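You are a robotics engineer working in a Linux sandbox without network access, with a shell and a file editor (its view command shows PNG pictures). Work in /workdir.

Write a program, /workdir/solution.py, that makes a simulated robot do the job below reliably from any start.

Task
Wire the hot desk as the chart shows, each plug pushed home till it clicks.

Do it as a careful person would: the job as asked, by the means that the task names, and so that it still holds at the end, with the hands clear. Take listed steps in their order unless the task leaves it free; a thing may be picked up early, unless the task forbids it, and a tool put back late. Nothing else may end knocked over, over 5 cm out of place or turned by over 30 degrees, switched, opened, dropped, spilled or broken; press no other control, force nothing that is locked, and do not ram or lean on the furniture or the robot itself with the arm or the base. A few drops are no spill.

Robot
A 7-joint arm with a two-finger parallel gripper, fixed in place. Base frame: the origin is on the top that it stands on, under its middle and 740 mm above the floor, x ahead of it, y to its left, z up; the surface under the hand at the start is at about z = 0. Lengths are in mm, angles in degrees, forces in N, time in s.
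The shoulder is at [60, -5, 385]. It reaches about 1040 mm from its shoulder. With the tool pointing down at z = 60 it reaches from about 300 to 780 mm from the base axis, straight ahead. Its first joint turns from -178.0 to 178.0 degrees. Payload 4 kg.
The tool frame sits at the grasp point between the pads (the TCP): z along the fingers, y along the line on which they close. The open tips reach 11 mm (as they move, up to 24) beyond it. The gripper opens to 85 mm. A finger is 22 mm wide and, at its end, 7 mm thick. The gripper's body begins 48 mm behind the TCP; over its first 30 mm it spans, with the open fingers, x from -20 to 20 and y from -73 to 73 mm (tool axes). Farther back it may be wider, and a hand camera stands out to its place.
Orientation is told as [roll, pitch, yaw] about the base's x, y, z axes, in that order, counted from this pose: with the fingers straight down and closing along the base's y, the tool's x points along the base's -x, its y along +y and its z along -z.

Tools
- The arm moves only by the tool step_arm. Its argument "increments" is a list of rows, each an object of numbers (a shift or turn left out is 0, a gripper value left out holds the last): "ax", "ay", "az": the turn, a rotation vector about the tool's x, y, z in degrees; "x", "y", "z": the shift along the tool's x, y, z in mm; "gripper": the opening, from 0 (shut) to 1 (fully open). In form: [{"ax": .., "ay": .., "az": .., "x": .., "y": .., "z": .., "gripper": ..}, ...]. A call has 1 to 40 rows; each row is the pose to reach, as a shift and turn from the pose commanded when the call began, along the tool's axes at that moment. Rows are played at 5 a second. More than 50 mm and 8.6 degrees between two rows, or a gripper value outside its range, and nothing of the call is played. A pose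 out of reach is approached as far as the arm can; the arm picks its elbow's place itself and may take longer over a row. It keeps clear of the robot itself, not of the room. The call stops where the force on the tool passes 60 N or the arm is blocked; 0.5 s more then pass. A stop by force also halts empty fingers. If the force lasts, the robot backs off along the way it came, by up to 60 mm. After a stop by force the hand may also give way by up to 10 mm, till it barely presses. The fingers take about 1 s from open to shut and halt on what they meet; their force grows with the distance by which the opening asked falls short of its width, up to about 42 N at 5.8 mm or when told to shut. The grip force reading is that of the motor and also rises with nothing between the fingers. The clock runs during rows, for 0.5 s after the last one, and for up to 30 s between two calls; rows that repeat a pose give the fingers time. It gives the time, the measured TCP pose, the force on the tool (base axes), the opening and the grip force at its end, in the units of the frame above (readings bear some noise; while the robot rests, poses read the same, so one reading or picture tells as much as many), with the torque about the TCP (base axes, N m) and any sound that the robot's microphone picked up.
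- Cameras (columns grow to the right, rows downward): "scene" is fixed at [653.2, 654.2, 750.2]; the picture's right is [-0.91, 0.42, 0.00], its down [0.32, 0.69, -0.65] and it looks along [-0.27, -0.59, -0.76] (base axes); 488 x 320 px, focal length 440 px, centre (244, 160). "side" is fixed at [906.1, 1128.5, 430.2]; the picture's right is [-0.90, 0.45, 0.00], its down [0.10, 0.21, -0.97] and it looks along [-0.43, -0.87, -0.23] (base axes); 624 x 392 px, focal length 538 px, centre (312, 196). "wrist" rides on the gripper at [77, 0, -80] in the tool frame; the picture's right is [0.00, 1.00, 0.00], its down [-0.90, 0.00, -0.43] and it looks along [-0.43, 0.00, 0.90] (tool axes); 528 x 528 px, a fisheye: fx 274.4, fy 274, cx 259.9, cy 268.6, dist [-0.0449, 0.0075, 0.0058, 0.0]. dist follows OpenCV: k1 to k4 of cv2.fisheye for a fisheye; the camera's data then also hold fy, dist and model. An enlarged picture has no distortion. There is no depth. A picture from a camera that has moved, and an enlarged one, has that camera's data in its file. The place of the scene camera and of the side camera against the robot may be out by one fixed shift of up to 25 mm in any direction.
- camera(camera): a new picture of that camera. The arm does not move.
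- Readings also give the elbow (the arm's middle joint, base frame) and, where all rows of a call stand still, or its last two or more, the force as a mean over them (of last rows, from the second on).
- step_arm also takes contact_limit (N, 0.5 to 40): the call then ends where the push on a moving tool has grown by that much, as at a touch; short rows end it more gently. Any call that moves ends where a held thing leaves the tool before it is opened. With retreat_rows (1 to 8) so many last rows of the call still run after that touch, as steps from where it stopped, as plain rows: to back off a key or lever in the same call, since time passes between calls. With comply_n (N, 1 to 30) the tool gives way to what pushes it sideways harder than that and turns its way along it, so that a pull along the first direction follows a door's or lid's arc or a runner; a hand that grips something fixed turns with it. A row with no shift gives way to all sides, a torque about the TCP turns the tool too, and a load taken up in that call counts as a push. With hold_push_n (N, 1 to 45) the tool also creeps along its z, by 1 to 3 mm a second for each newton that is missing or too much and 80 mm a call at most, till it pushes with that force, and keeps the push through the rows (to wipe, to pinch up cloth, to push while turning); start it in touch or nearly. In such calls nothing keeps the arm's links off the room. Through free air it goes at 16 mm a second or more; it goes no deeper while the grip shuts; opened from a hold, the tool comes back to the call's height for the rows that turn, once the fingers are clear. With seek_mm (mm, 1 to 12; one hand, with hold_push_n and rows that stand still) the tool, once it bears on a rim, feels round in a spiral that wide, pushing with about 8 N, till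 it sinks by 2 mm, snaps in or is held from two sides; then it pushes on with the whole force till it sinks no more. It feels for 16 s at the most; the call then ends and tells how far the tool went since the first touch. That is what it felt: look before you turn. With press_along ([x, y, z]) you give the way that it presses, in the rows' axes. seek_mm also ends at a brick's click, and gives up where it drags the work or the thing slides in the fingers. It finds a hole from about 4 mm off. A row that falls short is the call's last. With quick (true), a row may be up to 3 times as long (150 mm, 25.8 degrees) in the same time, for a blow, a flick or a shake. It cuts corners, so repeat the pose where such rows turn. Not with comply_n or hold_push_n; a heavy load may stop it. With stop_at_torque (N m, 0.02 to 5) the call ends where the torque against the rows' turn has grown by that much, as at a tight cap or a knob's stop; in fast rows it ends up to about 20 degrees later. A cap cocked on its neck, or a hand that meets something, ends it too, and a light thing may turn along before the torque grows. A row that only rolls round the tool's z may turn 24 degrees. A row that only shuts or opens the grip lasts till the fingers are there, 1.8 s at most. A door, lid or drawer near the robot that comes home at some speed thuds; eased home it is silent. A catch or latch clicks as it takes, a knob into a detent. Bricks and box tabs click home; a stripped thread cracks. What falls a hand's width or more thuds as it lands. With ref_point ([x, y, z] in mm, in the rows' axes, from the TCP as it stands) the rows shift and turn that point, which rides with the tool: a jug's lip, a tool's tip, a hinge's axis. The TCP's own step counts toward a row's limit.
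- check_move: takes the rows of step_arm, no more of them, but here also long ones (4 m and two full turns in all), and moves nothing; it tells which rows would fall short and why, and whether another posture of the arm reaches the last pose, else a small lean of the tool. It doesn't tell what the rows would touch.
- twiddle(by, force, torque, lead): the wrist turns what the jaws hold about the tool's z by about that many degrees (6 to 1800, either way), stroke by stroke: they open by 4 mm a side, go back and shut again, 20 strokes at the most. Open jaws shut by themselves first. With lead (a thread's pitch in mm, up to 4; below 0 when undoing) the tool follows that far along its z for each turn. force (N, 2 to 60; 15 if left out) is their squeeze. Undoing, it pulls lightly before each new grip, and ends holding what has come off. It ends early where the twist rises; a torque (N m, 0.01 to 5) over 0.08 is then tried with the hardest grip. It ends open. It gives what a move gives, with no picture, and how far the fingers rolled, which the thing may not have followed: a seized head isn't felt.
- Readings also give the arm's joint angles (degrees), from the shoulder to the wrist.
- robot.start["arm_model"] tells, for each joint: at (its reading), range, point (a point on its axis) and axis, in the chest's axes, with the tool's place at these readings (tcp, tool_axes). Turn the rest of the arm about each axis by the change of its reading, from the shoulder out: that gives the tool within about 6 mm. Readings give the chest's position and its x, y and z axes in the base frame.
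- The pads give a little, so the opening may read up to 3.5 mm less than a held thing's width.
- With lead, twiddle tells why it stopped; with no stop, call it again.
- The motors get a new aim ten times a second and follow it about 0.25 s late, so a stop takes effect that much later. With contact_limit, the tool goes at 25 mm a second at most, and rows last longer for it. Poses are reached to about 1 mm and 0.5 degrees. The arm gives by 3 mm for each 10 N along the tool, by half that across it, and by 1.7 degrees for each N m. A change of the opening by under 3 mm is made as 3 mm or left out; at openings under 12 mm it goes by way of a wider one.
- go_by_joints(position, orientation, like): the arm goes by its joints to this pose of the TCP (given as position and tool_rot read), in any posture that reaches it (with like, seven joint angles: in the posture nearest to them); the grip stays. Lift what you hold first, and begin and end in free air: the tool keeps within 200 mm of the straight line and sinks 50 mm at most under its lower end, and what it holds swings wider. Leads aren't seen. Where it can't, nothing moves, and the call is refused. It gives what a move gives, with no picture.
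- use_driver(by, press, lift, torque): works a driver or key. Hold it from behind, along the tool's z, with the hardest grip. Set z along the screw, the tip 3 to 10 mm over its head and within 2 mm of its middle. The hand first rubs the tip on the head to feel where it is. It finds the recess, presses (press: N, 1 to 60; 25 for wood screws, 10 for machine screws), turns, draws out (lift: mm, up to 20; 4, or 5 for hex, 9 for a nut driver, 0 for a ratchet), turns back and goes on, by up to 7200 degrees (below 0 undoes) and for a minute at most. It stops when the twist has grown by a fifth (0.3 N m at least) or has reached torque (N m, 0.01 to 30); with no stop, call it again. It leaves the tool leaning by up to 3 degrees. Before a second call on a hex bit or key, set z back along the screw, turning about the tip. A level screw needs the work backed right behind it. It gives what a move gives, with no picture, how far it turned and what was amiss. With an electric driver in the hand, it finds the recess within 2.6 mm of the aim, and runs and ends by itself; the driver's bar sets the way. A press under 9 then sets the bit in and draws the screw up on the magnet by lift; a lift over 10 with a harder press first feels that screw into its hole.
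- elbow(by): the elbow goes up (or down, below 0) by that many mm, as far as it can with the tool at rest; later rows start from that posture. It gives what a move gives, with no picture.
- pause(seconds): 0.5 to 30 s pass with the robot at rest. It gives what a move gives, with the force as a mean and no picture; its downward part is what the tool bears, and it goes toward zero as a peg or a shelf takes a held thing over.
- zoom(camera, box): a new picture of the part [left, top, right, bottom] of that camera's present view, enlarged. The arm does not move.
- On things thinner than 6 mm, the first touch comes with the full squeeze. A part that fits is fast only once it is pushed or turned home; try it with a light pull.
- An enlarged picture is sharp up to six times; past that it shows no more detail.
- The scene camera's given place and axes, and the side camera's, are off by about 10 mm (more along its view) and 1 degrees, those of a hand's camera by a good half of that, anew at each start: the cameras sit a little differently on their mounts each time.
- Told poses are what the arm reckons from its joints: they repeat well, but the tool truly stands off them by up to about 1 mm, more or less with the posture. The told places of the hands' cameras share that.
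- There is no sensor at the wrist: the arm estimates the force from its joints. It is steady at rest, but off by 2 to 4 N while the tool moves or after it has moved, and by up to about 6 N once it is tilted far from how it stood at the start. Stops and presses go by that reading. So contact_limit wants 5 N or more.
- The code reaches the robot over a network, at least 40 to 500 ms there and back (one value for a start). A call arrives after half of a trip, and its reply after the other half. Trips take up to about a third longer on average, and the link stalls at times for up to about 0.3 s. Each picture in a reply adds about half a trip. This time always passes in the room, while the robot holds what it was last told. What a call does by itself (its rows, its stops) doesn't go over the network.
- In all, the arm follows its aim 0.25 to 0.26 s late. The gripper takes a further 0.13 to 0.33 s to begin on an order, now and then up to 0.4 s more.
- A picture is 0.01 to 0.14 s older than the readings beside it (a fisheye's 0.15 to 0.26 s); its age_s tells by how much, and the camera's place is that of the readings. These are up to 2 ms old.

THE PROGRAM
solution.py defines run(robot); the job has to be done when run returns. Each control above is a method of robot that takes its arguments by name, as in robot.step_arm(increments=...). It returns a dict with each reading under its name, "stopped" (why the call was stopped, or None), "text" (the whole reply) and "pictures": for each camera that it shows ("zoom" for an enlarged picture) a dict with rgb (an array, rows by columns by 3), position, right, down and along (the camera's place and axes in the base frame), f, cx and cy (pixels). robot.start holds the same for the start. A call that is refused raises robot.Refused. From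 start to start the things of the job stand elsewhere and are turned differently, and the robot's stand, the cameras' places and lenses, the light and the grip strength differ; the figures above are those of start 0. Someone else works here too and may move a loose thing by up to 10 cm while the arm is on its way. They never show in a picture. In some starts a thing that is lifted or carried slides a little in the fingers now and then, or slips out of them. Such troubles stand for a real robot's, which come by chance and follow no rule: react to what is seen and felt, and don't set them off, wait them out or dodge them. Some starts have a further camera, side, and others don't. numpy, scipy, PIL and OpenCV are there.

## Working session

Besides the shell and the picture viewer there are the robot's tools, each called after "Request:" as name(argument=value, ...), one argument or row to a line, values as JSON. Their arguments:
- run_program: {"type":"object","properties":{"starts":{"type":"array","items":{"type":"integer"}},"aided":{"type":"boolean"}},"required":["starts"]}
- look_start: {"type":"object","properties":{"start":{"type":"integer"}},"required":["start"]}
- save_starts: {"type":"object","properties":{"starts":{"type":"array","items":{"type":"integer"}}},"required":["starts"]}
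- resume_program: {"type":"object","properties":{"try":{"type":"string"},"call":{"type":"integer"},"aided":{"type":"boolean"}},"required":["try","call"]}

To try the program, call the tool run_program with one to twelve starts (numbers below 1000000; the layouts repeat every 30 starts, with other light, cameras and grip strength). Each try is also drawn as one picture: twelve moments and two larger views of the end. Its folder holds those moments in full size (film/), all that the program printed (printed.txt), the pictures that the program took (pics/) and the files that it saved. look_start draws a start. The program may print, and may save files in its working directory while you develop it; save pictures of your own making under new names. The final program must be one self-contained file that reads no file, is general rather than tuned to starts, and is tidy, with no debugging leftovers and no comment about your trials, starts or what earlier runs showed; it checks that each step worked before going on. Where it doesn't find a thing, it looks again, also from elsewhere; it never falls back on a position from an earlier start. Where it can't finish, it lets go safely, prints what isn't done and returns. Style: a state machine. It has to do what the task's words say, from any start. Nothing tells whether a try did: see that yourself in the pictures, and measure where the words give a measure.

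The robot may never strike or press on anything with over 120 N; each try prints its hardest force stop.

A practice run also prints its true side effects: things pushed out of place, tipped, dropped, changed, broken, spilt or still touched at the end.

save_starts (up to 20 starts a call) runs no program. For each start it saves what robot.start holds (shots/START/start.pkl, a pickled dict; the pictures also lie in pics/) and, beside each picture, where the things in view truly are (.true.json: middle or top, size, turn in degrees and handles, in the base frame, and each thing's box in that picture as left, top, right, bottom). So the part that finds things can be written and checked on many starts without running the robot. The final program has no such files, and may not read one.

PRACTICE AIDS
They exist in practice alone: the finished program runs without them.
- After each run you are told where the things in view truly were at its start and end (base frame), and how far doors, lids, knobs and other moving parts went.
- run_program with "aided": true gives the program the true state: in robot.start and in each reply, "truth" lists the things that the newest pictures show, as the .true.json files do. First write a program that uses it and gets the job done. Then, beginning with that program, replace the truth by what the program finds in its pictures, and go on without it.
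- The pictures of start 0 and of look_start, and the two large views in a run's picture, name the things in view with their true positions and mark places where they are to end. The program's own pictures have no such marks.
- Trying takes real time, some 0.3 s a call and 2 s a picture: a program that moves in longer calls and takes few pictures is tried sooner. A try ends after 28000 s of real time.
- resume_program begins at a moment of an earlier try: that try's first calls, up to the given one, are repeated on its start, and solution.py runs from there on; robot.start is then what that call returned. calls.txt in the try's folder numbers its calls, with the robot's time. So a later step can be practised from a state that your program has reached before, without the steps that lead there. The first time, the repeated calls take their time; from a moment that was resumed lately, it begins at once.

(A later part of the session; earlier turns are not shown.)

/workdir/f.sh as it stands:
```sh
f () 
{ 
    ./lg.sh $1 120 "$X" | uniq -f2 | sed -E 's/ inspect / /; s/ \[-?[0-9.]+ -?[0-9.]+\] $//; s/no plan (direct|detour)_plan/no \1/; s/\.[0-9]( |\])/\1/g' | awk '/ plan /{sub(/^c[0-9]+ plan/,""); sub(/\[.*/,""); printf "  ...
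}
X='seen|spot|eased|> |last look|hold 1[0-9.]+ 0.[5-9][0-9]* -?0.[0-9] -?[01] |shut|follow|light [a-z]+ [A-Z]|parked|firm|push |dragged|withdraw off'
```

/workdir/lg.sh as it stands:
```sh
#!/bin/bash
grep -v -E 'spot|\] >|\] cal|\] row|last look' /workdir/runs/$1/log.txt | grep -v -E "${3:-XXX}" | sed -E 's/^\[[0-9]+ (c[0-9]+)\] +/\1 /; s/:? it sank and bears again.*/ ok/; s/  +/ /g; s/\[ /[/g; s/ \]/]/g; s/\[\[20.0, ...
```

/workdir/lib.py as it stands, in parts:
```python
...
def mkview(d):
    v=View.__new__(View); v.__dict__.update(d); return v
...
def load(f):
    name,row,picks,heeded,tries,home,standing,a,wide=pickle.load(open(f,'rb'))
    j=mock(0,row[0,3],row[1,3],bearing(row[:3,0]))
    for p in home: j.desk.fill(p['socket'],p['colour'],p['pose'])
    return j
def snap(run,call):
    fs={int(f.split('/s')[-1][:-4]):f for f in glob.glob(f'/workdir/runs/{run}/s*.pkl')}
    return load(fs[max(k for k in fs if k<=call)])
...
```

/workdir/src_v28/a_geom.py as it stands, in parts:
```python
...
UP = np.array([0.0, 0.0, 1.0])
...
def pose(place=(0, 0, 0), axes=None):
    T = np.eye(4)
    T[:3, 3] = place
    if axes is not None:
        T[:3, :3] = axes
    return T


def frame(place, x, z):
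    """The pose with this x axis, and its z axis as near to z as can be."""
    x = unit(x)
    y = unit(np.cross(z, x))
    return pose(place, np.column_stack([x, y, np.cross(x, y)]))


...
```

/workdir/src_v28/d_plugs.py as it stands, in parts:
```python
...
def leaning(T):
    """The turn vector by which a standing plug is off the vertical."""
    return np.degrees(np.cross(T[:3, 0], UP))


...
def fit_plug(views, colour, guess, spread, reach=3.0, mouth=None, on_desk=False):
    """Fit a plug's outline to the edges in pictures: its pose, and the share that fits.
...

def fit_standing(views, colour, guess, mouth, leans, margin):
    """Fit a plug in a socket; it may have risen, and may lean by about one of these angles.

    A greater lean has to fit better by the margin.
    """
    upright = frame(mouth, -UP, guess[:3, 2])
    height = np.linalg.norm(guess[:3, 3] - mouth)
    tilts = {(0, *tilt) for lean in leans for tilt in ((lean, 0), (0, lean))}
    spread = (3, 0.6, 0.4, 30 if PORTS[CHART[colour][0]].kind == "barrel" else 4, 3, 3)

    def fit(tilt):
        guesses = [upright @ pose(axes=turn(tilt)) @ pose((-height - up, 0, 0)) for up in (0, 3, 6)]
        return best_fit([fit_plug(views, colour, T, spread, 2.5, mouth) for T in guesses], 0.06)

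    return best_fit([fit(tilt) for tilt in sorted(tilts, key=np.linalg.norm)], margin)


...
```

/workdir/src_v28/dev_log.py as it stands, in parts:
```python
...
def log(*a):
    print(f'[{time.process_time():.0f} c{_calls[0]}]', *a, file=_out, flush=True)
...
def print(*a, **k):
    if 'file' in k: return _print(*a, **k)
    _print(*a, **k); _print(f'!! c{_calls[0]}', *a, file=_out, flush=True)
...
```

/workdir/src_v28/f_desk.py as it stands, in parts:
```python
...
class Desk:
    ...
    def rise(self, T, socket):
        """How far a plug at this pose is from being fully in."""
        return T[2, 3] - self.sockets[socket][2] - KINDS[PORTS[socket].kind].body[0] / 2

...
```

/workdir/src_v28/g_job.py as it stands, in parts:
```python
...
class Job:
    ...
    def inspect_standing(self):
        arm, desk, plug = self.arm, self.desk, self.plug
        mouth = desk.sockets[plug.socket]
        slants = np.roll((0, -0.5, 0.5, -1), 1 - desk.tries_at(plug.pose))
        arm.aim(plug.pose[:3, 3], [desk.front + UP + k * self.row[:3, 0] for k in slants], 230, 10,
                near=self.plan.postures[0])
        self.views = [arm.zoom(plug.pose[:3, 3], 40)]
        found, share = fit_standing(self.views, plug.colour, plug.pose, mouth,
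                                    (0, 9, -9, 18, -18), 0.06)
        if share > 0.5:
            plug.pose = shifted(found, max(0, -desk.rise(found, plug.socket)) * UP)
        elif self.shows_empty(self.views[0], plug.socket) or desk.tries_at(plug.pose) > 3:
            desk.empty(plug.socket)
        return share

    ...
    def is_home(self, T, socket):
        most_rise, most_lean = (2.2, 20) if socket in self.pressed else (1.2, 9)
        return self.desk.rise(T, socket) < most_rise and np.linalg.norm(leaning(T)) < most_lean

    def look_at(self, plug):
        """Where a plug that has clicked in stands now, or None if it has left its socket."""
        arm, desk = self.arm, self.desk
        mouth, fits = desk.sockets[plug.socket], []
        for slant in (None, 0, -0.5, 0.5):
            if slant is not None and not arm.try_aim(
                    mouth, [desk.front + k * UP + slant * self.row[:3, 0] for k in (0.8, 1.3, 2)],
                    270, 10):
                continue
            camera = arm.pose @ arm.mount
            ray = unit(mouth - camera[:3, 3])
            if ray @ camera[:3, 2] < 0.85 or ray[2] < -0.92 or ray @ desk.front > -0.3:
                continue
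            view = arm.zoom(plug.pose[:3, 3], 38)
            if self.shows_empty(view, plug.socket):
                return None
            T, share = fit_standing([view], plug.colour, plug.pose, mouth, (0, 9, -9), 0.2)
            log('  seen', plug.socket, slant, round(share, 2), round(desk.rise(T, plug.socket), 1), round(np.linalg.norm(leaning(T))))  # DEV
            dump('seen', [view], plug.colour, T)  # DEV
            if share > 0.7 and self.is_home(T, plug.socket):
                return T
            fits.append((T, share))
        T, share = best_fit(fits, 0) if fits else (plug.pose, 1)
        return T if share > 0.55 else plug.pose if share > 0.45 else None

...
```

View /workdir/v/c.png

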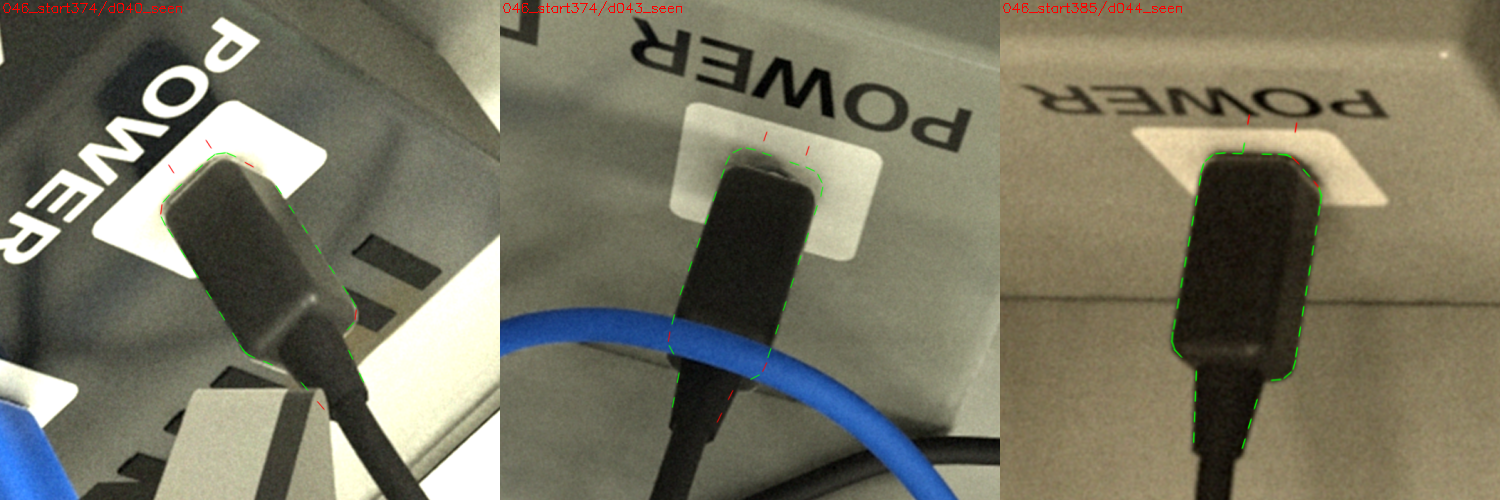

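```bash
cd /workdir && cat > t42.py <<'E'
from lib import *
def hyp(r,f):
    j=snap(r,10**6); d=j.desk
    tag,vs,c,poses=pickle.load(open(f,'rb')); v=mkview(vs[0]); T0=poses[0]
    s=min(d.sockets,key=lambda s:np.linalg.norm(d.sockets[s][:2]-T0[:2,3])); mouth=d.sockets[s]
    up0=frame(mouth,-UP,T0[:3,2]); out=[]
    for up in (0,1.5,3,4.5,6):
        T,sh=fit_plug([v],c,up0@pose((-13-up,0,0)),(3,.6,.4,30 if c=='black' else 4,3,3),2.5,mouth)
        out.append((round(sh,2),round(float(d.rise(T,s)),1),round(float(np.linalg.norm(leaning(T))))))
    return s,out
if __name__=='__main__':
    for f in sys.argv[1:]: print(f[-25:],*hyp(f.split('/')[1],f))
E
python3 t42.py runs/046_start374/d*seen.pkl runs/046_start384/d*seen.pkl; grep -h "follow" runs/04[46]*/log.txt | awk '{print $4,$5}' | sort -n | xargs -n2 echo | awk '{printf "%s>%s ", $1,$2}'; echo; grep -h "eased \[" runs/04[46]*/log.txt | wc -l
```

```text
46_start374/d039_seen.pkl light USB [(0.97, -0.0, 1), (0.97, 0.0, 1), (0.97, 0.0, 1), (0.97, 0.1, 1), (0.97, 0.1, 1)]
46_start374/d040_seen.pkl dock POWER [(0.88, -0.7, 1), (0.88, -0.7, 1), (0.88, -0.7, 1), (0.91, 1.0, 3), (0.66, 4.0, 1)]
46_start374/d041_seen.pkl dock DATA [(0.75, 0.6, 2), (0.75, 0.6, 3), (0.75, 0.7, 3), (0.75, 0.8, 3), (0.38, 4.8, 3)]
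46_start374/d042_seen.pkl dock USB [(0.98, 0.8, 4), (0.98, 0.8, 4), (0.98, 0.9, 4), (0.45, 3.1, 1), (0.52, 4.6, 5)]
46_start374/d043_seen.pkl panel POWER [(0.83, -0.8, 4), (0.83, 2.5, 2), (0.9, 2.5, 2), (0.83, 2.5, 2), (0.35, 6.0, 2)]
46_start374/d044_seen.pkl panel DATA [(0.97, 0.3, 1), (0.97, 0.3, 1), (0.97, 0.3, 1), (0.97, 0.3, 1), (0.97, 0.3, 1)]
46_start374/d045_seen.pkl panel PHONE [(1.0, 1.4, 3), (1.0, 1.4, 3), (1.0, 1.5, 3), (1.0, 1.6, 3), (1.0, 1.6, 3)]
46_start374/d046_seen.pkl panel PHONE [(1.0, -0.4, 1), (1.0, -0.4, 1), (1.0, -0.4, 1), (1.0, -0.4, 1), (0.61, 1.1, 0)]
46_start374/d047_seen.pkl phone LINE [(0.97, -0.4, 1), (0.97, -0.4, 1), (0.97, -0.3, 1), (0.56, 2.7, 0), (0.56, 2.8, 0)]
46_start384/d051_seen.pkl light USB [(0.94, -0.1, 1), (0.94, -0.0, 1), (0.94, 0.0, 1), (0.94, 0.0, 1), (0.94, 0.1, 1)]
46_start384/d052_seen.pkl dock POWER [(0.84, -1.1, 1), (0.94, 0.4, 3), (0.94, 0.4, 3), (0.56, 4.9, 2), (0.66, 5.4, 5)]
46_start384/d053_seen.pkl dock DATA [(0.61, 0.3, 0), (0.61, 0.4, 1), (0.61, 0.4, 1), (0.61, 0.4, 1), (0.55, 0.8, 2)]
46_start384/d054_seen.pkl dock DATA [(1.0, -0.4, 1), (1.0, -0.4, 1), (1.0, -0.4, 1), (0.49, 4.9, 1), (0.49, 5.0, 1)]
46_start384/d055_seen.pkl dock USB [(0.97, 0.1, 1), (0.97, 0.1, 1), (0.97, 0.1, 1), (0.51, 6.2, 1), (0.49, 6.8, 1)]
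46_start384/d056_seen.pkl panel POWER [(0.95, 1.2, 6), (0.95, 1.4, 6), (0.95, 1.5, 6), (0.95, 1.6, 6), (0.5, 4.5, 0)]
46_start384/d057_seen.pkl panel DATA [(1.0, -0.2, 1), (1.0, -0.2, 1), (1.0, -0.2, 1), (1.0, -0.2, 1), (1.0, -0.2, 1)]
46_start384/d058_seen.pkl panel PHONE [(1.0, 1.1, 4), (1.0, 1.2, 4), (1.0, 1.2, 4), (1.0, 1.3, 4), (1.0, 1.3, 4)]
46_start384/d059_seen.pkl phone LINE [(1.0, 0.2, 0), (1.0, 0.2, 0), (1.0, 0.2, 0), (1.0, 0.2, 0), (1.0, 0.3, 1)]
4.4>4.4 6.9>7.3 7.4>7.5 7.9>8.0 8.2>8.3 8.5>9.3 9.0>9.1 9.2>9.3 9.3>9.3 12.4>12.4 12.4>12.5 
256
```

```bash
cd /workdir && python3 - <<'E'
def sub(f,a,b):
    s=open(f).read(); assert s.count(a)==1,(f,a,s.count(a)); open(f,'w').write(s.replace(a,b))
sub('src/d_plugs.py','''def fit_standing(views, colour, guess, mouth, leans, margin):
    """Fit a plug in a socket; it may have risen, and may lean by about one of these angles.

    A greater lean has to fit better by the margin.
    """''','''def fit_standing(views, colour, guess, mouth, rises, leans, margin):
    """Fit a plug in a socket; it may have risen and may lean by about so much.

    In doubt the first rise is taken, and a greater lean has to fit better by the margin.
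    """''')
sub('src/d_plugs.py','for up in (0, 3, 6)]','for up in rises]')
sub('src/g_job.py','''                                    (0, 9, -9, 18, -18), 0.06)''','''                                    (0, 3, 6), (0, 9, -9, 18, -18), 0.06)''')
sub('src/g_job.py','''            T, share = fit_standing([view], plug.colour, plug.pose, mouth, (0, 9, -9), 0.2)
''','''            fits.append(fit_standing([view], plug.colour, plug.pose, mouth,
                                     (6, 3, 0), (0, 9, -9), 0.2))
            T, share = fits[-1]  # DEV
''')
sub('src/g_job.py','''            if share > 0.7 and self.is_home(T, plug.socket):
                return T
            fits.append((T, share))
''','''            votes = [self.is_home(T, plug.socket) for T, share in fits if share > 0.7]
            if 2 * sum(votes) > len(votes):
                return fits[-1][0]
''')
E
cat > t41.py <<'E'
from lib import *
import re
for r in sorted(glob.glob('runs/046_start*')+glob.glob('runs/044_start2[6-7]*')+glob.glob('runs/044_start3*')):
    j=snap(r[5:],10**6); d=j.desk; out=[]
    for f in sorted(glob.glob(r+'/d*_seen.pkl')):
        tag,vs,c,poses=pickle.load(open(f,'rb')); v=mkview(vs[0]); T0=poses[0]
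        s=min(d.sockets,key=lambda s:np.linalg.norm(d.sockets[s][:2]-T0[:2,3]))
        g=d.home[s].pose if s in d.home else T0
        T,sh=fit_standing([v],c,g,d.sockets[s],(6,3,0),(0,9,-9),.2)
        tilt=np.degrees(np.arccos(-T[2,0]))
        out.append(f"{s[0]}{s.split()[1][:2]} {sh:.2f} {tilt:.0f} {d.rise(T,s):.1f}"+(' <<<'+f[-13:-9] if tilt>9 or sh<.7 or d.rise(T,s)>1.2 else ''))
    print(r[5:],' | '.join(o for o in out if '<<<' in o), len(out),flush=True)
E
python3 t41.py
```

```text
044_start260  8
044_start263 dUS 0.90 4 1.5 <<<d054 | pDA 0.97 4 1.6 <<<d056 | pPH 1.00 2 1.2 <<<d057 8
044_start268  8
044_start271 pPO 0.91 7 1.2 <<<d021 | dUS 0.97 15 3.4 <<<d104 12
044_start275 pPO 0.93 6 4.4 <<<d020 | pPO 1.00 4 2.9 <<<d021 | pPO 1.00 4 3.3 <<<d022 | pPO 1.00 5 3.1 <<<d023 | pLI 1.00 1 1.8 <<<d027 | pPH 1.00 7 1.6 <<<d065 16
044_start276 lUS 0.70 1 0.7 <<<d060 | dUS 0.69 0 1.3 <<<d063 | pPH 1.00 3 1.3 <<<d067 10
044_start312 pPO 0.89 2 1.3 <<<d068 | pDA 0.80 4 1.6 <<<d069 | pPH 0.85 4 1.6 <<<d070 8
044_start342 pLI 0.93 6 1.4 <<<d024 | dUS 0.75 1 1.8 <<<d120 9
046_start360  8
046_start362 dDA 0.61 1 0.3 <<<d078 13
046_start363  8
046_start364  8
046_start367  8
046_start369  8
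046_start370 dDA 0.46 1 -0.1 <<<d045 9
046_start374 pPO 0.90 2 2.5 <<<d043 | pPH 1.00 3 1.7 <<<d045 9
046_start375  8
046_start379 dPO 0.97 3 1.3 <<<d056 | dDA 0.98 2 1.4 <<<d057 | dUS 0.98 5 1.8 <<<d058 | pPH 0.98 2 1.7 <<<d061 8
046_start384 dDA 0.61 1 0.5 <<<d053 | pPO 0.95 6 1.4 <<<d056 | pPH 1.00 4 1.4 <<<d058 9
046_start385  8
```

```bash
cd /workdir && . ./f.sh; f 046_start362 | cut -c1-150 | head -70; echo; for s in 364 379 384 385; do grep -B4 -A3 '!!' runs/046_start$s/log.txt | grep -v -E '\] >|spot|seen|All plugs' | cut -c1-170; echo; done
```

```text
c59 drift [0 -1 0] looks 7 n 41 9 miss 0 0 row [671 268 0] -135.0
c77 black 0 [126 -70 5] 175 [-0 -0] [[10.5, 20], [20.0, 20]] -> ('panel POWER', True) 
c131 black 0 [530 -77 7] -23 -> ('dock POWER', True) 
c182 yellow 0 [444 -105 6] -3 -> ('panel PHONE', False) 
c218 yellow panel PHONE 1 [349 0 57] -71 -> ('phone LINE', True) 
c238 hold 12 0 -1 0 
c267 astray yellow
c271 yellow phone LINE 1 [502 -0 43] 167 -> HOIST 
c281 heard pop step_arm
c332 yellow 0 [173 -136 7] 174 -> (None, False) 
c375 astray yellow
c386 yellow 0 [126 -135 7] 160 -> HOIST 
c423 yellow 0 [401 -89 7] -30 -> (None, False) 
c460 yellow 0 [434 -121 6] -28 -> ('panel PHONE', False) 
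c504 yellow panel PHONE 1 [350 0 57] -68 -> ('phone LINE', True) 
c554 astray yellow
c558 yellow phone LINE 1 [502 -0 43.] 55 -> HOIST 
c571 heard pop step_arm
c621 yellow 0 [202 -171 7] 121 [-0 -18] [[19.5, 20], [20.0, 20]] -> ('panel PHONE', False) 
!! c645 carry: the arm was held up on its way (None)
c683 yellow 0 [291 -150 7] 68 -> ('panel PHONE', False) 
c707 hold 13 0 -0 0 
c720 yellow panel PHONE 1 [350 0 57] 32 -> ('phone LINE', True) 
c765 yellow 0 [364 -132 6] 45 [-2 0] [[20.0, 11], [20.0, 20]] -> ('panel PHONE', True) 
c818 white 0 [69 -268 4] 178 -> ('light USB', True) 
c833 hold 16 0 1 0 
c846 hold 16 0 -1 0 
c850 seek 6.4
c856 ease short [-1 -1 -6] [39 66 -8 68 54 56 58]
c870 white 0 [249 -145 5] -62 -> ('dock USB', True) 
c918 blue 0 [76 -193 6] 175 -> ('dock DATA', True) 
c973 blue 0 [369 -163 6] -60 -> ('panel DATA', True) 
!! c1029 All plugs are home.

[37 c319]   plan ('panel PHONE', True) [-0.2  -0.23 -0.95]
[37 c328]   last look 0.96 [ 0.38 -0.26 -0.01] [-0.   -0.    0.06]
[38 c333]   hold 14.8 0.93 12.4 0 
!! c333 take: the yellow plug has shifted far in the fingers
--

[74 c421]   last look 0.96 [-0.97  0.    1.25] [ 0.07 -0.37 -0.01]
[74 c427]   shut 30 19.2
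[77 c430]   hold 19.2 0.8 0.4 -37 
!! c430 carry: no free way for the yellow plug
--

[40 c381]   last look 0.96 [0.23 0.01 0.36] [ 0.04 -0.13 -0.  ]
[41 c386]   hold 12.8 0.6 0.4 1 
!! c393 insert: something is in the way above panel SPARE
--

[35 c333]   hold 14.7 0.63 0.3 0 
[36 c338]    heard thud go_by_joints
[36 c338]    stopped go_by_joints the held thing left the tool; the commanded pose is now the measured one [-0.6, -0.3, -1.7]
!! c338 carry: the arm was held up on its way (the held thing left the tool; the commanded pose is now the measured one)
--
```

```bash
cd /workdir && sed -i 's/(2.2, 20) if socket in self.pressed else (1.2, 9)/(2.4, 20) if socket in self.pressed else (1.6, 9)/' src/g_job.py && grep -n "most_rise" src/g_job.py && cp -r src src_v29 && ./build.sh
```

```text
549:        most_rise, most_lean = (2.4, 20) if socket in self.pressed else (1.6, 9)
550:        return self.desk.rise(T, socket) < most_rise and np.linalg.norm(leaning(T)) < most_lean
2350 solution.py
```

Request:
run_program(
  starts=[398,403,407,408,411,412,416,419,391,395,401,402],
)

```text
start 398: the program ran to its end; ended at 1060 s after 573 calls; force stops 0; side effects: none; picture: runs/047_start398/film.png
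truly, at the start (base frame, mm): blue lead middle [334.0, 175.0, 3.0]; blue plug middle [449.0, 341.0, 7.0], turned -35.0 degrees; blue plug middle [219.0, 8.0, 7.0], turned 145.0 degrees; white lead middle [459.0, 125.0, 2.0]; white plug middle [595.0, 272.0, 5.0], turned -43.0 degrees; white plug middle [324.0, -23.0, 5.0], turned 137.0 degrees; yellow lead middle [360.0, -17.0, 3.0]; yellow plug middle [503.0, 126.0, 7.0], turned -45.0 degrees; yellow plug middle [217.0, -160.0, 7.0], turned 135.0 degrees; black lead middle [451.0, 4.0, 3.0]; black plug middle [587.0, 151.0, 6.0], turned -43.0 degrees; black plug middle [315.0, -144.0, 6.0], turned 137.0 degrees; wiring chart middle [722.0, -111.0, 140.0], turned -133.0 degrees; corner brush middle [677.0, 405.0, 11.0], turned 45.0 degrees; thumb nut middle [728.0, 353.0, 7.0], turned 45.0 degrees
truly, at the end (base frame, mm): blue lead middle [561.0, -10.0, 144.0]; blue plug middle [622.0, 78.0, 44.0], turned 44.0 degrees; blue plug middle [495.0, -50.0, 52.0], turned 45.0 degrees; white lead middle [678.0, 75.0, 130.0]; white plug middle [707.0, 163.0, 38.0], turned 45.0 degrees; white plug middle [591.0, 46.0, 46.0], turned 45.0 degrees; yellow lead middle [421.0, -164.0, 145.0]; yellow plug middle [460.0, -85.0, 52.0], turned 44.0 degrees; yellow plug middle [352.0, -193.0, 42.0], turned 45.0 degrees; black lead middle [635.0, 5.0, 97.0]; black plug middle [654.0, 109.0, 45.0], turned -45.0 degrees; black plug middle [530.0, -14.0, 53.0], turned 45.0 degrees
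All plugs are home.

start 403: the program ran to its end; ended at 1507 s after 650 calls; force stops 0; side effects: none; picture: runs/047_start403/film.png
truly, at the start (base frame, mm): blue lead middle [532.0, 218.0, 3.0]; blue plug middle [707.0, 320.0, 7.0], turned -60.0 degrees; blue plug middle [357.0, 117.0, 7.0], turned 120.0 degrees; white lead middle [497.0, 137.0, 2.0]; white plug middle [662.0, 250.0, 5.0], turned -55.0 degrees; white plug middle [333.0, 22.0, 5.0], turned 125.0 degrees; yellow lead middle [433.0, 15.0, 3.0]; yellow plug middle [544.0, 183.0, 7.0], turned -37.0 degrees; yellow plug middle [313.0, -146.0, 7.0], turned 142.0 degrees; black lead middle [447.0, 63.0, 4.0]; black plug middle [608.0, 176.0, 6.0], turned -44.0 degrees; black plug middle [279.0, -41.0, 6.0], turned 130.0 degrees; corner brush middle [712.0, 440.0, 11.0], turned 45.0 degrees
truly, at the end (base frame, mm): blue lead middle [620.0, 30.0, 142.0]; blue plug middle [658.0, 113.0, 44.0], turned 45.0 degrees; blue plug middle [531.0, -14.0, 52.0], turned 45.0 degrees; white lead middle [710.0, 116.0, 134.0]; white plug middle [743.0, 198.0, 38.0], turned 46.0 degrees; white plug middle [626.0, 81.0, 46.0], turned 45.0 degrees; yellow lead middle [486.0, -110.0, 108.0]; yellow plug middle [495.0, -49.0, 52.0], turned 45.0 degrees; yellow plug middle [388.0, -157.0, 42.0], turned 46.0 degrees; black lead middle [654.0, 54.0, 138.0]; black plug middle [690.0, 145.0, 45.0], turned 45.0 degrees; black plug middle [566.0, 21.0, 53.0], turned 45.0 degrees
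insert: something is in the way above panel PHONE
All plugs are home.

start 407: the program ran to its end; ended at 1113 s after 521 calls; force stops 0; side effects: none; picture: runs/047_start407/film.png
truly, at the start (base frame, mm): blue lead middle [535.0, 124.0, 3.0]; blue plug middle [338.0, 79.0, 7.0], turned 103.0 degrees; blue plug middle [733.0, 169.0, 7.0], turned -77.0 degrees; white lead middle [486.0, 235.0, 2.0]; white plug middle [286.0, 246.0, 5.0], turned 87.0 degrees; white plug middle [687.0, 224.0, 5.0], turned -93.0 degrees; yellow lead middle [612.0, 204.0, 3.0]; yellow plug middle [410.0, 215.0, 7.0], turned 88.0 degrees; yellow plug middle [813.0, 180.0, 7.0], turned -100.0 degrees; black lead middle [659.0, 315.0, 3.0]; black plug middle [459.0, 319.0, 6.0], turned 89.0 degrees; black plug middle [860.0, 310.0, 6.0], turned -91.0 degrees; wiring chart middle [519.0, 578.0, 140.0], turned 9.0 degrees; axle plate middle [95.0, 440.0, 14.0], turned 90.0 degrees; axle plate middle [95.0, 350.0, 14.0], turned 90.0 degrees; thumb nut middle [135.0, 265.0, 7.0], turned 180.0 degrees
truly, at the end (base frame, mm): blue lead middle [512.0, 402.0, 144.0]; blue plug middle [405.0, 385.0, 44.0], turned 180.0 degrees; blue plug middle [585.0, 385.0, 52.0], turned -180.0 degrees; white lead middle [368.0, 428.0, 127.0]; white plug middle [285.0, 385.0, 38.0], turned 180.0 degrees; white plug middle [450.0, 384.0, 46.0], turned -180.0 degrees; yellow lead middle [685.0, 412.0, 83.0]; yellow plug middle [635.0, 385.0, 52.0], turned 180.0 degrees; yellow plug middle [788.0, 385.0, 42.0], turned 180.0 degrees; black lead middle [418.0, 428.0, 80.0]; black plug middle [535.0, 385.0, 53.0], turned 180.0 degrees; black plug middle [360.0, 385.0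, 45.0], turned -179.0 degrees
All plugs are home.

start 408: the program ran to its end; ended at 1114 s after 581 calls; force stops 0; side effects: none; picture: runs/047_start408/film.png
truly, at the start (base frame, mm): blue lead middle [376.0, 269.0, 4.0]; blue plug middle [522.0, 409.0, 7.0], turned -46.0 degrees; blue plug middle [235.0, 125.0, 7.0], turned 134.0 degrees; white lead middle [345.0, 250.0, 2.0]; white plug middle [520.0, 348.0, 5.0], turned -60.0 degrees; white plug middle [171.0, 151.0, 5.0], turned 119.0 degrees; yellow lead middle [369.0, 94.0, 3.0]; yellow plug middle [490.0, 257.0, 7.0], turned -37.0 degrees; yellow plug middle [249.0, -69.0, 7.0], turned 143.0 degrees; black lead middle [474.0, 157.0, 3.0]; black plug middle [613.0, 302.0, 6.0], turned -44.0 degrees; black plug middle [336.0, 12.0, 6.0], turned 136.0 degrees; wiring chart middle [667.0, -19.0, 140.0], turned -138.0 degrees
truly, at the end (base frame, mm): blue lead middle [530.0, 83.0, 132.0]; blue plug middle [587.0, 184.0, 44.0], turned 45.0 degrees; blue plug middle [460.0, 57.0, 52.0], turned 45.0 degrees; white lead middle [639.0, 186.0, 133.0]; white plug middle [672.0, 268.0, 38.0], turned 45.0 degrees; white plug middle [555.0, 152.0, 46.0], turned 45.0 degrees; yellow lead middle [382.0, -38.0, 92.0]; yellow plug middle [424.0, 21.0, 52.0], turned -135.0 degrees; yellow plug middle [317.0, -86.0, 42.0], turned 45.0 degrees; black lead middle [592.0, 120.0, 129.0]; black plug middle [619.0, 216.0, 45.0], turned 45.0 degrees; black plug middle [495.0, 92.0, 53.0], turned 45.0 degrees
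All plugs are home.

start 411: the program ran to its end; ended at 2339 s after 1114 calls; force stops 0; side effects: none; picture: runs/047_start411/film.png
truly, at the start (base frame, mm): blue lead middle [567.0, 210.0, 3.0]; blue plug middle [366.0, 188.0, 7.0], turned 96.0 degrees; blue plug middle [768.0, 232.0, 7.0], turned -84.0 degrees; white lead middle [434.0, 268.0, 3.0]; white plug middle [242.0, 324.0, 5.0], turned 74.0 degrees; white plug middle [626.0, 212.0, 6.0], turned -107.0 degrees; yellow lead middle [663.0, 290.0, 3.0]; yellow plug middle [461.0, 304.0, 8.0], turned 85.0 degrees; yellow plug middle [866.0, 286.0, 7.0], turned -90.0 degrees; black lead middle [566.0, 295.0, 3.0]; black plug middle [368.0, 267.0, 7.0], turned 102.0 degrees; black plug middle [765.0, 318.0, 6.0], turned -83.0 degrees
truly, at the end (base frame, mm): blue lead middle [509.0, 408.0, 143.0]; blue plug middle [405.0, 385.0, 44.0], turned 180.0 degrees; blue plug middle [585.0, 385.0, 52.0], turned 179.0 degrees; white lead middle [375.0, 431.0, 123.0]; white plug middle [285.0, 385.0, 38.0], turned 180.0 degrees; white plug middle [450.0, 385.0, 46.0], turned 179.0 degrees; yellow lead middle [689.0, 356.0, 66.0]; yellow plug middle [787.0, 385.0, 42.0], turned 1.0 degrees; yellow plug middle [635.0, 385.0, 52.0], turned 179.0 degrees; black lead middle [458.0, 384.0, 56.0]; black plug middle [361.0, 385.0, 46.0], turned 87.0 degrees; black plug middle [536.0, 386.0, 54.0], turned 176.0 degrees
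push_home: the black plug does not click into dock POWER
insert: something is in the way above phone LINE
take: the fingers met something beside the blue plug
The black plug has come loose from panel POWER.
All plugs are home.

start 412: the program ran to its end; ended at 1263 s after 626 calls; force stops 0; side effects: none; picture: runs/047_start412/film.png
truly, at the start (base frame, mm): blue lead middle [326.0, 227.0, 3.0]; blue plug middle [463.0, 376.0, 7.0], turned -43.0 degrees; blue plug middle [189.0, 78.0, 7.0], turned 137.0 degrees; white lead middle [437.0, 260.0, 2.0]; white plug middle [581.0, 399.0, 5.0], turned -46.0 degrees; white plug middle [292.0, 121.0, 5.0], turned 134.0 degrees; yellow lead middle [305.0, 38.0, 3.0]; yellow plug middle [445.0, 185.0, 7.0], turned -44.0 degrees; yellow plug middle [165.0, -108.0, 7.0], turned 136.0 degrees; black lead middle [438.0, 159.0, 3.0]; black plug middle [567.0, 313.0, 6.0], turned -40.0 degrees; black plug middle [309.0, 5.0, 6.0], turned 140.0 degrees; wiring chart middle [647.0, -38.0, 140.0], turned -133.0 degrees
truly, at the end (base frame, mm): blue lead middle [527.0, 94.0, 144.0]; blue plug middle [587.0, 184.0, 44.0], turned 45.0 degrees; blue plug middle [460.0, 56.0, 52.0], turned 45.0 degrees; white lead middle [644.0, 182.0, 129.0]; white plug middle [672.0, 269.0, 38.0], turned 46.0 degrees; white plug middle [556.0, 152.0, 46.0], turned 45.0 degrees; yellow lead middle [395.0, -71.0, 132.0]; yellow plug middle [425.0, 21.0, 52.0], turned 45.0 degrees; yellow plug middle [317.0, -86.0, 42.0], turned 45.0 degrees; black lead middle [598.0, 111.0, 103.0]; black plug middle [619.0, 215.0, 45.0], turned -45.0 degrees; black plug middle [495.0, 92.0, 53.0], turned 45.0 degrees
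All plugs are home.

start 416: the program ran to its end; ended at 3002 s after 1427 calls; force stops 1, the hardest at 60 N; side effects: none; picture: runs/047_start416/film.png
truly, at the start (base frame, mm): blue lead middle [437.0, 323.0, 3.0]; blue plug middle [591.0, 454.0, 7.0], turned -49.0 degrees; blue plug middle [284.0, 190.0, 7.0], turned 131.0 degrees; white lead middle [474.0, 295.0, 2.0]; white plug middle [626.0, 426.0, 5.0], turned -49.0 degrees; white plug middle [322.0, 165.0, 5.0], turned 133.0 degrees; yellow lead middle [339.0, 98.0, 5.0]; yellow plug middle [414.0, 280.0, 7.0], turned -33.0 degrees; yellow plug middle [243.0, -70.0, 7.0], turned 137.0 degrees; black lead middle [397.0, 148.0, 3.0]; black plug middle [556.0, 270.0, 6.0], turned -53.0 degrees; black plug middle [234.0, 30.0, 6.0], turned 128.0 degrees
truly, at the end (base frame, mm): blue lead middle [566.0, 76.0, 100.0]; blue plug middle [587.0, 184.0, 44.0], turned 45.0 degrees; blue plug middle [460.0, 57.0, 52.0], turned 45.0 degrees; white lead middle [594.0, 171.0, 64.0]; white plug middle [672.0, 269.0, 38.0], turned 44.0 degrees; white plug middle [555.0, 152.0, 46.0], turned 46.0 degrees; yellow lead middle [392.0, -60.0, 80.0]; yellow plug middle [317.0, -86.0, 42.0], turned -135.0 degrees; yellow plug middle [424.0, 21.0, 51.0], turned 45.0 degrees; black lead middle [525.0, 142.0, 53.0]; black plug middle [619.0, 216.0, 45.0], turned -46.0 degrees; black plug middle [495.0, 92.0, 53.0], turned 45.0 degrees
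push_home: the white plug does not click into dock USB
insert: the yellow plug has shifted far in the fingers
take: the fingers met something beside the yellow plug
take: the fingers met something beside the yellow plug
The white plug has come loose from dock USB.
All plugs are home.

start 419: the program ran to its end; ended at 1238 s after 645 calls; force stops 0; side effects: none; picture: runs/047_start419/film.png
truly, at the start (base frame, mm): blue lead middle [293.0, 235.0, 3.0]; blue plug middle [422.0, 391.0, 7.0], turned -40.0 degrees; blue plug middle [163.0, 80.0, 7.0], turned 140.0 degrees; white lead middle [327.0, 168.0, 2.0]; white plug middle [461.0, 317.0, 5.0], turned -42.0 degrees; white plug middle [193.0, 20.0, 5.0], turned 138.0 degrees; yellow lead middle [292.0, 52.0, 3.0]; yellow plug middle [434.0, 197.0, 7.0], turned -44.0 degrees; yellow plug middle [151.0, -93.0, 7.0], turned 136.0 degrees; black lead middle [414.0, 124.0, 3.0]; black plug middle [564.0, 258.0, 6.0], turned -48.0 degrees; black plug middle [264.0, -9.0, 6.0], turned 132.0 degrees; wiring chart middle [657.0, -39.0, 140.0], turned -131.0 degrees
truly, at the end (base frame, mm): blue lead middle [522.0, 94.0, 143.0]; blue plug middle [587.0, 184.0, 44.0], turned 45.0 degrees; blue plug middle [460.0, 56.0, 52.0], turned 45.0 degrees; white lead middle [642.0, 184.0, 131.0]; white plug middle [672.0, 269.0, 38.0], turned 45.0 degrees; white plug middle [555.0, 152.0, 46.0], turned 45.0 degrees; yellow lead middle [396.0, -68.0, 134.0]; yellow plug middle [424.0, 21.0, 51.0], turned 45.0 degrees; yellow plug middle [317.0, -87.0, 42.0], turned 45.0 degrees; black lead middle [582.0, 128.0, 140.0]; black plug middle [619.0, 215.0, 45.0], turned 45.0 degrees; black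 plug middle [495.0, 92.0, 53.0], turned 45.0 degrees
All plugs are home.

start 391: the program ran to its end; ended at 2868 s after 1497 calls; force stops 0; side effects: none; picture: runs/047_start391/film.png
truly, at the start (base frame, mm): blue lead middle [496.0, 217.0, 3.0]; blue plug middle [297.0, 255.0, 7.0], turned 79.0 degrees; blue plug middle [694.0, 178.0, 7.0], turned -101.0 degrees; white lead middle [464.0, 267.0, 2.0]; white plug middle [267.0, 305.0, 5.0], turned 79.0 degrees; white plug middle [661.0, 228.0, 5.0], turned -101.0 degrees; yellow lead middle [718.0, 301.0, 3.0]; yellow plug middle [518.0, 265.0, 7.0], turned 99.0 degrees; yellow plug middle [916.0, 339.0, 7.0], turned -79.0 degrees; black lead middle [585.0, 313.0, 3.0]; black plug middle [384.0, 322.0, 6.0], turned 88.0 degrees; black plug middle [785.0, 301.0, 7.0], turned -95.0 degrees; wiring chart middle [526.0, 581.0, 140.0], turned -3.0 degrees
truly, at the end (base frame, mm): blue lead middle [517.0, 432.0, 115.0]; blue plug middle [405.0, 385.0, 44.0], turned -180.0 degrees; blue plug middle [585.0, 385.0, 52.0], turned -180.0 degrees; white lead middle [367.0, 436.0, 72.0]; white plug middle [285.0, 385.0, 38.0], turned 180.0 degrees; white plug middle [450.0, 385.0, 46.0], turned 180.0 degrees; yellow lead middle [700.0, 408.0, 71.0]; yellow plug middle [635.0, 385.0, 52.0], turned 0.0 degrees; yellow plug middle [787.0, 385.0, 42.0], turned -180.0 degrees; black lead middle [483.0, 378.0, 69.0]; black plug middle [535.0, 385.0, 53.0], turned -180.0 degrees; black plug middle [361.0, 385.0, 46.0], turned -180.0 degrees
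take: the fingers did not close on the yellow plug alone
take: the fingers did not close on the yellow plug alone
take: the fingers did not close on the yellow plug alone
push_home: the yellow plug does not click into panel PHONE
The white plug has come loose from dock USB.
All plugs are home.

start 395: the program ran to its end; ended at 1381 s after 678 calls; force stops 0; side effects: none; picture: runs/047_start395/film.png
truly, at the start (base frame, mm): blue lead middle [560.0, 111.0, 3.0]; blue plug middle [358.0, 102.0, 7.0], turned 92.0 degrees; blue plug middle [762.0, 119.0, 7.0], turned -88.0 degrees; white lead middle [501.0, 218.0, 2.0]; white plug middle [301.0, 228.0, 5.0], turned 87.0 degrees; white plug middle [701.0, 207.0, 5.0], turned -93.0 degrees; yellow lead middle [704.0, 242.0, 3.0]; yellow plug middle [503.0, 263.0, 7.0], turned 84.0 degrees; yellow plug middle [905.0, 220.0, 7.0], turned -96.0 degrees; black lead middle [683.0, 318.0, 3.0]; black plug middle [482.0, 326.0, 6.0], turned 88.0 degrees; black plug middle [883.0, 310.0, 6.0], turned -92.0 degrees; axle plate middle [95.0, 440.0, 14.0], turned 90.0 degrees; axle plate middle [95.0, 350.0, 14.0], turned 90.0 degrees; plate rest middle [95.0, 395.0, 5.0], turned 0.0 degrees; thumb nut middle [135.0, 265.0, 7.0], turned 180.0 degrees
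truly, at the end (base frame, mm): blue lead middle [512.0, 402.0, 144.0]; blue plug middle [405.0, 385.0, 44.0], turned -179.0 degrees; blue plug middle [585.0, 385.0, 51.0], turned -180.0 degrees; white lead middle [368.0, 427.0, 128.0]; white plug middle [285.0, 385.0, 38.0], turned 180.0 degrees; white plug middle [450.0, 385.0, 46.0], turned -180.0 degrees; yellow lead middle [721.0, 421.0, 139.0]; yellow plug middle [635.0, 385.0, 51.0], turned -180.0 degrees; yellow plug middle [787.0, 385.0, 42.0], turned 180.0 degrees; black lead middle [404.0, 388.0, 69.0]; black plug middle [535.0, 385.0, 53.0], turned 0.0 degrees; black plug middle [360.0, 385.0, 45.0], turned -1.0 degrees
push_home: the black plug does not click into panel POWER
All plugs are home.

start 401: the program ran to its end; ended at 1446 s after 685 calls; force stops 0; side effects: none; picture: runs/047_start401/film.png
truly, at the start (base frame, mm): blue lead middle [525.0, 248.0, 3.0]; blue plug middle [678.0, 381.0, 7.0], turned -49.0 degrees; blue plug middle [371.0, 118.0, 7.0], turned 131.0 degrees; white lead middle [331.0, 168.0, 2.0]; white plug middle [442.0, 335.0, 5.0], turned -34.0 degrees; white plug middle [220.0, 1.0, 5.0], turned 146.0 degrees; yellow lead middle [338.0, 18.0, 5.0]; yellow plug middle [411.0, 206.0, 8.0], turned -10.0 degrees; yellow plug middle [236.0, -156.0, 7.0], turned 150.0 degrees; black lead middle [435.0, 61.0, 3.0]; black plug middle [573.0, 206.0, 6.0], turned -44.0 degrees; black plug middle [297.0, -85.0, 6.0], turned 137.0 degrees
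truly, at the end (base frame, mm): blue lead middle [587.0, 60.0, 138.0]; blue plug middle [622.0, 148.0, 44.0], turned 45.0 degrees; blue plug middle [495.0, 21.0, 52.0], turned 45.0 degrees; white lead middle [674.0, 151.0, 132.0]; white plug middle [707.0, 233.0, 38.0], turned 47.0 degrees; white plug middle [591.0, 117.0, 45.0], turned 45.0 degrees; yellow lead middle [418.0, -75.0, 61.0]; yellow plug middle [352.0, -122.0, 42.0], turned -135.0 degrees; yellow plug middle [459.0, -14.0, 51.0], turned 45.0 degrees; black lead middle [635.0, 83.0, 70.0]; black plug middle [654.0, 180.0, 45.0], turned -45.0 degrees; black plug middle [530.0, 56.0, 53.0], turned 47.0 degrees
All plugs are home.

start 402: the program ran to its end; ended at 2848 s after 1356 calls; force stops 1, the hardest at 60 N; side effects: none; picture: runs/047_start402/film.png
truly, at the start (base frame, mm): blue lead middle [293.0, 143.0, 3.0]; blue plug middle [443.0, 279.0, 7.0], turned -48.0 degrees; blue plug middle [143.0, 7.0, 7.0], turned 132.0 degrees; white lead middle [403.0, 158.0, 2.0]; white plug middle [534.0, 310.0, 5.0], turned -41.0 degrees; white plug middle [273.0, 5.0, 5.0], turned 139.0 degrees; yellow lead middle [324.0, 10.0, 3.0]; yellow plug middle [467.0, 154.0, 7.0], turned -45.0 degrees; yellow plug middle [181.0, -133.0, 7.0], turned 135.0 degrees; black lead middle [343.0, -23.0, 3.0]; black plug middle [480.0, 122.0, 6.0], turned -43.0 degrees; black plug middle [205.0, -169.0, 6.0], turned 137.0 degrees; corner brush middle [606.0, 405.0, 11.0], turned 45.0 degrees; corner brush middle [663.0, 462.0, 11.0], turned 45.0 degrees; thumb nut middle [658.0, 353.0, 7.0], turned 45.0 degrees
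truly, at the end (base frame, mm): blue lead middle [531.0, 0.0, 71.0]; blue plug middle [552.0, 78.0, 44.0], turned 45.0 degrees; blue plug middle [424.0, -50.0, 52.0], turned 45.0 degrees; white lead middle [599.0, 82.0, 135.0]; white plug middle [637.0, 163.0, 38.0], turned 45.0 degrees; white plug middle [519.0, 46.0, 46.0], turned 45.0 degrees; yellow lead middle [331.0, -111.0, 49.0]; yellow plug middle [282.0, -193.0, 42.0], turned 45.0 degrees; yellow plug middle [389.0, -85.0, 52.0], turned 45.0 degrees; black lead middle [530.0, 18.0, 77.0]; black plug middle [584.0, 109.0, 46.0], turned -135.0 degrees; black plug middle [460.0, -14.0, 53.0], turned 45.0 degrees
take: the yellow plug does not come up
inspect: the yellow plug does not show clearly
inspect: the yellow plug does not show clearly
take: the yellow plug has shifted far in the fingers
inspect: the yellow plug does not show clearly
carry: the arm was held up on its way (the held thing left the tool; the commanded pose is now the measured one)
All plugs are home.
```

```bash
cd /workdir; for s in 411 416 391 395; do echo "== $s"; grep -v -E '\] >|spot' runs/047_start$s/log.txt | grep -B19 "does not click" | grep -v "last look" | sed -E 's/^\[[0-9]+ //; s/  +/ /g' | cut -c1-130 | awk '/ push /{n++; if(n>3 && n<9) next} {print}'; done
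```

```text
== 411
c68] plan ('panel POWER', True) [ 0.55 0.08 -0.83]
c83] hold 12.0 0.62 -0.1 0 
c94] hold 12.0 0.75 -0.2 0 
c96] light panel POWER 1.1 [ 0.13 -0.36]
c97] firm 1.1
c98] seek 6.4 [0.99 6.39] it sank and bears again, or is held from two sides; the commanded pose is now the measured one
c99] back 6.7 [1.91 3.09]
c103] eased [-2.21 -5.41 6.55] 10.6
c104] eased, open [1.17 0.59 1.96] 9.8
c123] inspect black 0.94 [ 129.02 -110.36 6.34] -170 [-0.89 -0.47] [[20.0, 4.5], [20.0, 20.0]]
c123] plan ('dock POWER', True) [-0.72 -0.12 -0.68]
c138] hold 12.0 0.82 2.1 0 
c149] hold 12.0 0.79 -0.6 0 
c151] light dock POWER 1.2 [ 0.56 -0.47]
c152] firm 1.3
c153] seek 9.9 [1.26 3.28] 
c155] push dock POWER 22 0 15.2 [] [2.32 3.14]
!! c155 push_home: the black plug does not click into dock POWER
== 416
c213] push light USB 22 0 9.8 ['snap'] [-0.09 -0.44]
c216] eased [-3.83 -1.59 6.4 ] 9.8
c217] eased, open [-0.14 0.04 -1.89] 9.7
c232] inspect white 0.89 [ 215.61 -144.12 4.79] -74 [-0.66 0.04] [[20.0, 20.0], [20.0, 20.0]]
c232] plan ('dock USB', True) [ 0.18 -0.63 -0.75]
c246] hold 16.0 0.78 0.2 0 
c254] hold 16.0 0.66 0.6 0 
c256] light dock USB 2.2 [-0.02 -0.08]
c257] firm 4.2
c260] push dock USB 22 0 4.9 [] [-0.05 0.04]
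c261] push dock USB 25 0 6.4 [] [ 0.01 -0.34]
c267] push dock USB 31 3 7.1 [] [-0.15 -1.45]
c268] push dock USB 31 -3 6.3 [] [-0.32 0.14]
!! c268 push_home: the white plug does not click into dock USB
== 391
c1189] hold 12.8 0.66 0.0 0 
c1191] light phone LINE 4.1 [-0.25 -0.61]
c1192] firm 7.9
c1195] push phone LINE 22 0 13.5 ['snap'] [ 0.28 -0.54]
c1198] eased [-3. -0.49 6.87] 13.5
c1199] eased, open [-0.6 1.62 1.44] 13.6
c1217] inspect yellow 0.88 [336.37 -92.89 7.28] -52 [-0. 89.26] [[20.0, 20.0], [20.0, 20.0]]
c1217] plan ('panel PHONE', True) [ 0.35 -0.45 -0.82]
c1237] hold 12.8 0.6 -0.4 -1 
c1248] hold 12.8 0.42 -0.0 0 
c1250] light panel PHONE 4.2 [-0.02 0.52]
c1251] firm 8.1
c1254] push panel PHONE 22 0 11.6 [] [-0.34 -0.19]
c1255] push panel PHONE 25 0 11.6 [] [-0.34 -0.18]
c1260] came out 7.941494870841019 [-1.08 -1.13 6.93]
!! c1261 push_home: the yellow plug does not click into panel PHONE
== 395
c82] hold 11.9 0.61 1.2 0 
c93] no plan direct_plan black [170. -50.] 180
c93] no plan detour_plan black [170. -50.] 180
c104] inspect black 0.87 [ 561.2 -110.22 6.48] 0 [-0.96 -0.73] [[20.0, 20.0], [20.0, 20.0]]
c104] plan ('panel POWER', True) [ 0.81 0. -0.59]
c119] hold 11.9 0.84 0.3 0 
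c130] hold 11.9 0.92 0.4 0 
c132] light panel POWER 4.1 [ 0.41 -0.64]
c135] push panel POWER 22 0 7.4 [] [ 0.32 -0.54]
c136] push panel POWER 25 0 7.5 [] [ 0.29 -0.57]
c137] push panel POWER 25 3 7.7 [] [ 0.56 -1.6 ]
c143] push panel POWER 31 -3 8.1 [] [ 0.97 -0.68]
!! c143 push_home: the black plug does not click into panel POWER
```

```bash
cd /workdir && cat > an11.py <<'E'
import glob,re,collections
st=collections.defaultdict(collections.Counter); odd=[]
for f in sorted(glob.glob('runs/03[479]_*/log.txt')+glob.glob('runs/04[467]_*/log.txt')):
    L=open(f).read().split('\n'); sock=None
    for i,l in enumerate(L):
        m=re.search(r"plan \('([a-zA-Z ]+)', True\) (.*)",l)
        if m: sock,z=m[1],m[2]
        m=re.search(r"light ([a-z]+ [A-Z]+) ",l)
        if m: sock=m[1]
        if l.endswith('> push_home'):
            k=i+1; P=[]
            while k<len(L) and '] >' not in L[k]:
                m=re.search(r'push [a-z]+ [A-Z]+ (\d+) (-?\d+) (-?[\d.]+) (\[.*?\])',L[k])
                if m: P.append((int(m[1]),int(m[2]),float(m[3]),'snap' in m[4]))
                k+=1
            ok='release' in L[k]
            key=('16' if not P else f'{P[-1][0]}/{P[-1][1]}') if ok else 'FAIL'
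            st[sock][key]+=1
            if 'POWER' in sock and key not in('16','22/0'): odd.append((f[5:-8],re.search(r'c\d+',l)[0],sock,key,z,[p[2] for p in P]))
for s in st: print(s,dict(st[s]))
for o in odd: print(*o)
E
python3 an11.py
```

```text
phone LINE {'25/-3': 20, '22/0': 40, '16': 23, '25/-6': 1, '25/0': 4, '25/3': 2}
panel PHONE {'16': 22, '22/0': 42, '25/-6': 2, '25/0': 5, '25/-3': 2, '25/3': 3, '25/6': 1, 'FAIL': 1}
dock POWER {'22/0': 36, '16': 41, '31/3': 1, '25/0': 1, 'FAIL': 2, '25/-3': 2}
panel POWER {'22/0': 39, '16': 34, '31/0': 3, 'FAIL': 5, '25/0': 4}
dock DATA {'22/0': 49, '16': 21, '25/6': 1, '25/-3': 3, '25/3': 1}
panel DATA {'16': 20, 'FAIL': 1, '22/0': 44, '25/3': 3, '25/-3': 7, '25/0': 2, '25/-6': 1}
light USB {'22/0': 44, '16': 22, '25/6': 2, '25/0': 2, '25/-3': 1, 'FAIL': 3, '25/3': 2, '31/0': 2}
dock USB {'16': 16, '22/0': 52, 'FAIL': 4, '25/0': 4, '25/3': 4, '25/6': 1}
034_start203 c421 panel POWER 31/0 [ 0.82  0.02 -0.57] [8.5, 8.5, 8.6, 8.3, 8.3, 8.1, 9.6]
034_start203 c802 panel POWER 31/0 [ 0.05  0.5  -0.86] [9.4, 9.5, 9.6, 9.8, 9.8, 10.0, 10.1]
034_start203 c1947 dock POWER 31/3 [-0.03  0.52 -0.86] [9.7, 9.7, 9.6, 9.6, 9.6, 9.7, 9.9, 10.1]
037_start216 c499 panel POWER FAIL [-0.01 -0.7  -0.72] [13.3, 13.4, 12.8, 12.0, 13.3, 13.7, 12.9]
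037_start224 c831 panel POWER 25/0 [-0.01  0.52 -0.85] [11.4, 11.4]
037_start226 c230 dock POWER 25/0 [ 0.67 -0.47 -0.58] [6.2, 10.0]
039_start243 c267 dock POWER FAIL [-0.18 -0.29 -0.94] [10.0, 13.5, 14.2]
039_start245 c162 panel POWER FAIL [ 0.82 -0.   -0.57] [8.0, 8.3, 8.8, 8.5, 9.7, 9.2, 13.2, 14.3]
039_start245 c1375 panel POWER FAIL [ 0.68  0.46 -0.57] [11.3, 13.1, 14.2]
039_start249 c133 panel POWER FAIL [ 0.81 -0.06 -0.58] [8.2, 8.3, 8.4, 8.4, 8.2, 8.3, 8.5, 8.6, 8.8]
044_start281 c937 dock POWER 25/-3 [-0.01  0.49 -0.87] [9.6, 9.6, 9.7, 10.4]
044_start281 c995 panel POWER 25/0 [-0.03  0.49 -0.87] [10.5, 10.6]
044_start297 c162 dock POWER 25/-3 [ 0.59 -0.19 -0.78] [6.0, 6.2, 7.3, 9.8]
046_start374 c99 panel POWER 31/0 [ 0.81 -0.01 -0.58] [7.3, 7.4, 7.4, 7.5, 7.6, 8.1, 12.4]
047_start395 c133 panel POWER FAIL [ 0.81  0.   -0.59] [7.4, 7.5, 7.7, 7.6, 8.0, 7.5, 7.7, 8.1, 8.1]
047_start401 c104 panel POWER 25/0 [ 0.76  0.16 -0.63] [7.4, 13.6]
047_start411 c153 dock POWER FAIL [-0.72 -0.12 -0.68] [15.2]
047_start411 c1068 panel POWER 25/0 [ 0.02  0.49 -0.87] [11.0, 11.1]
```

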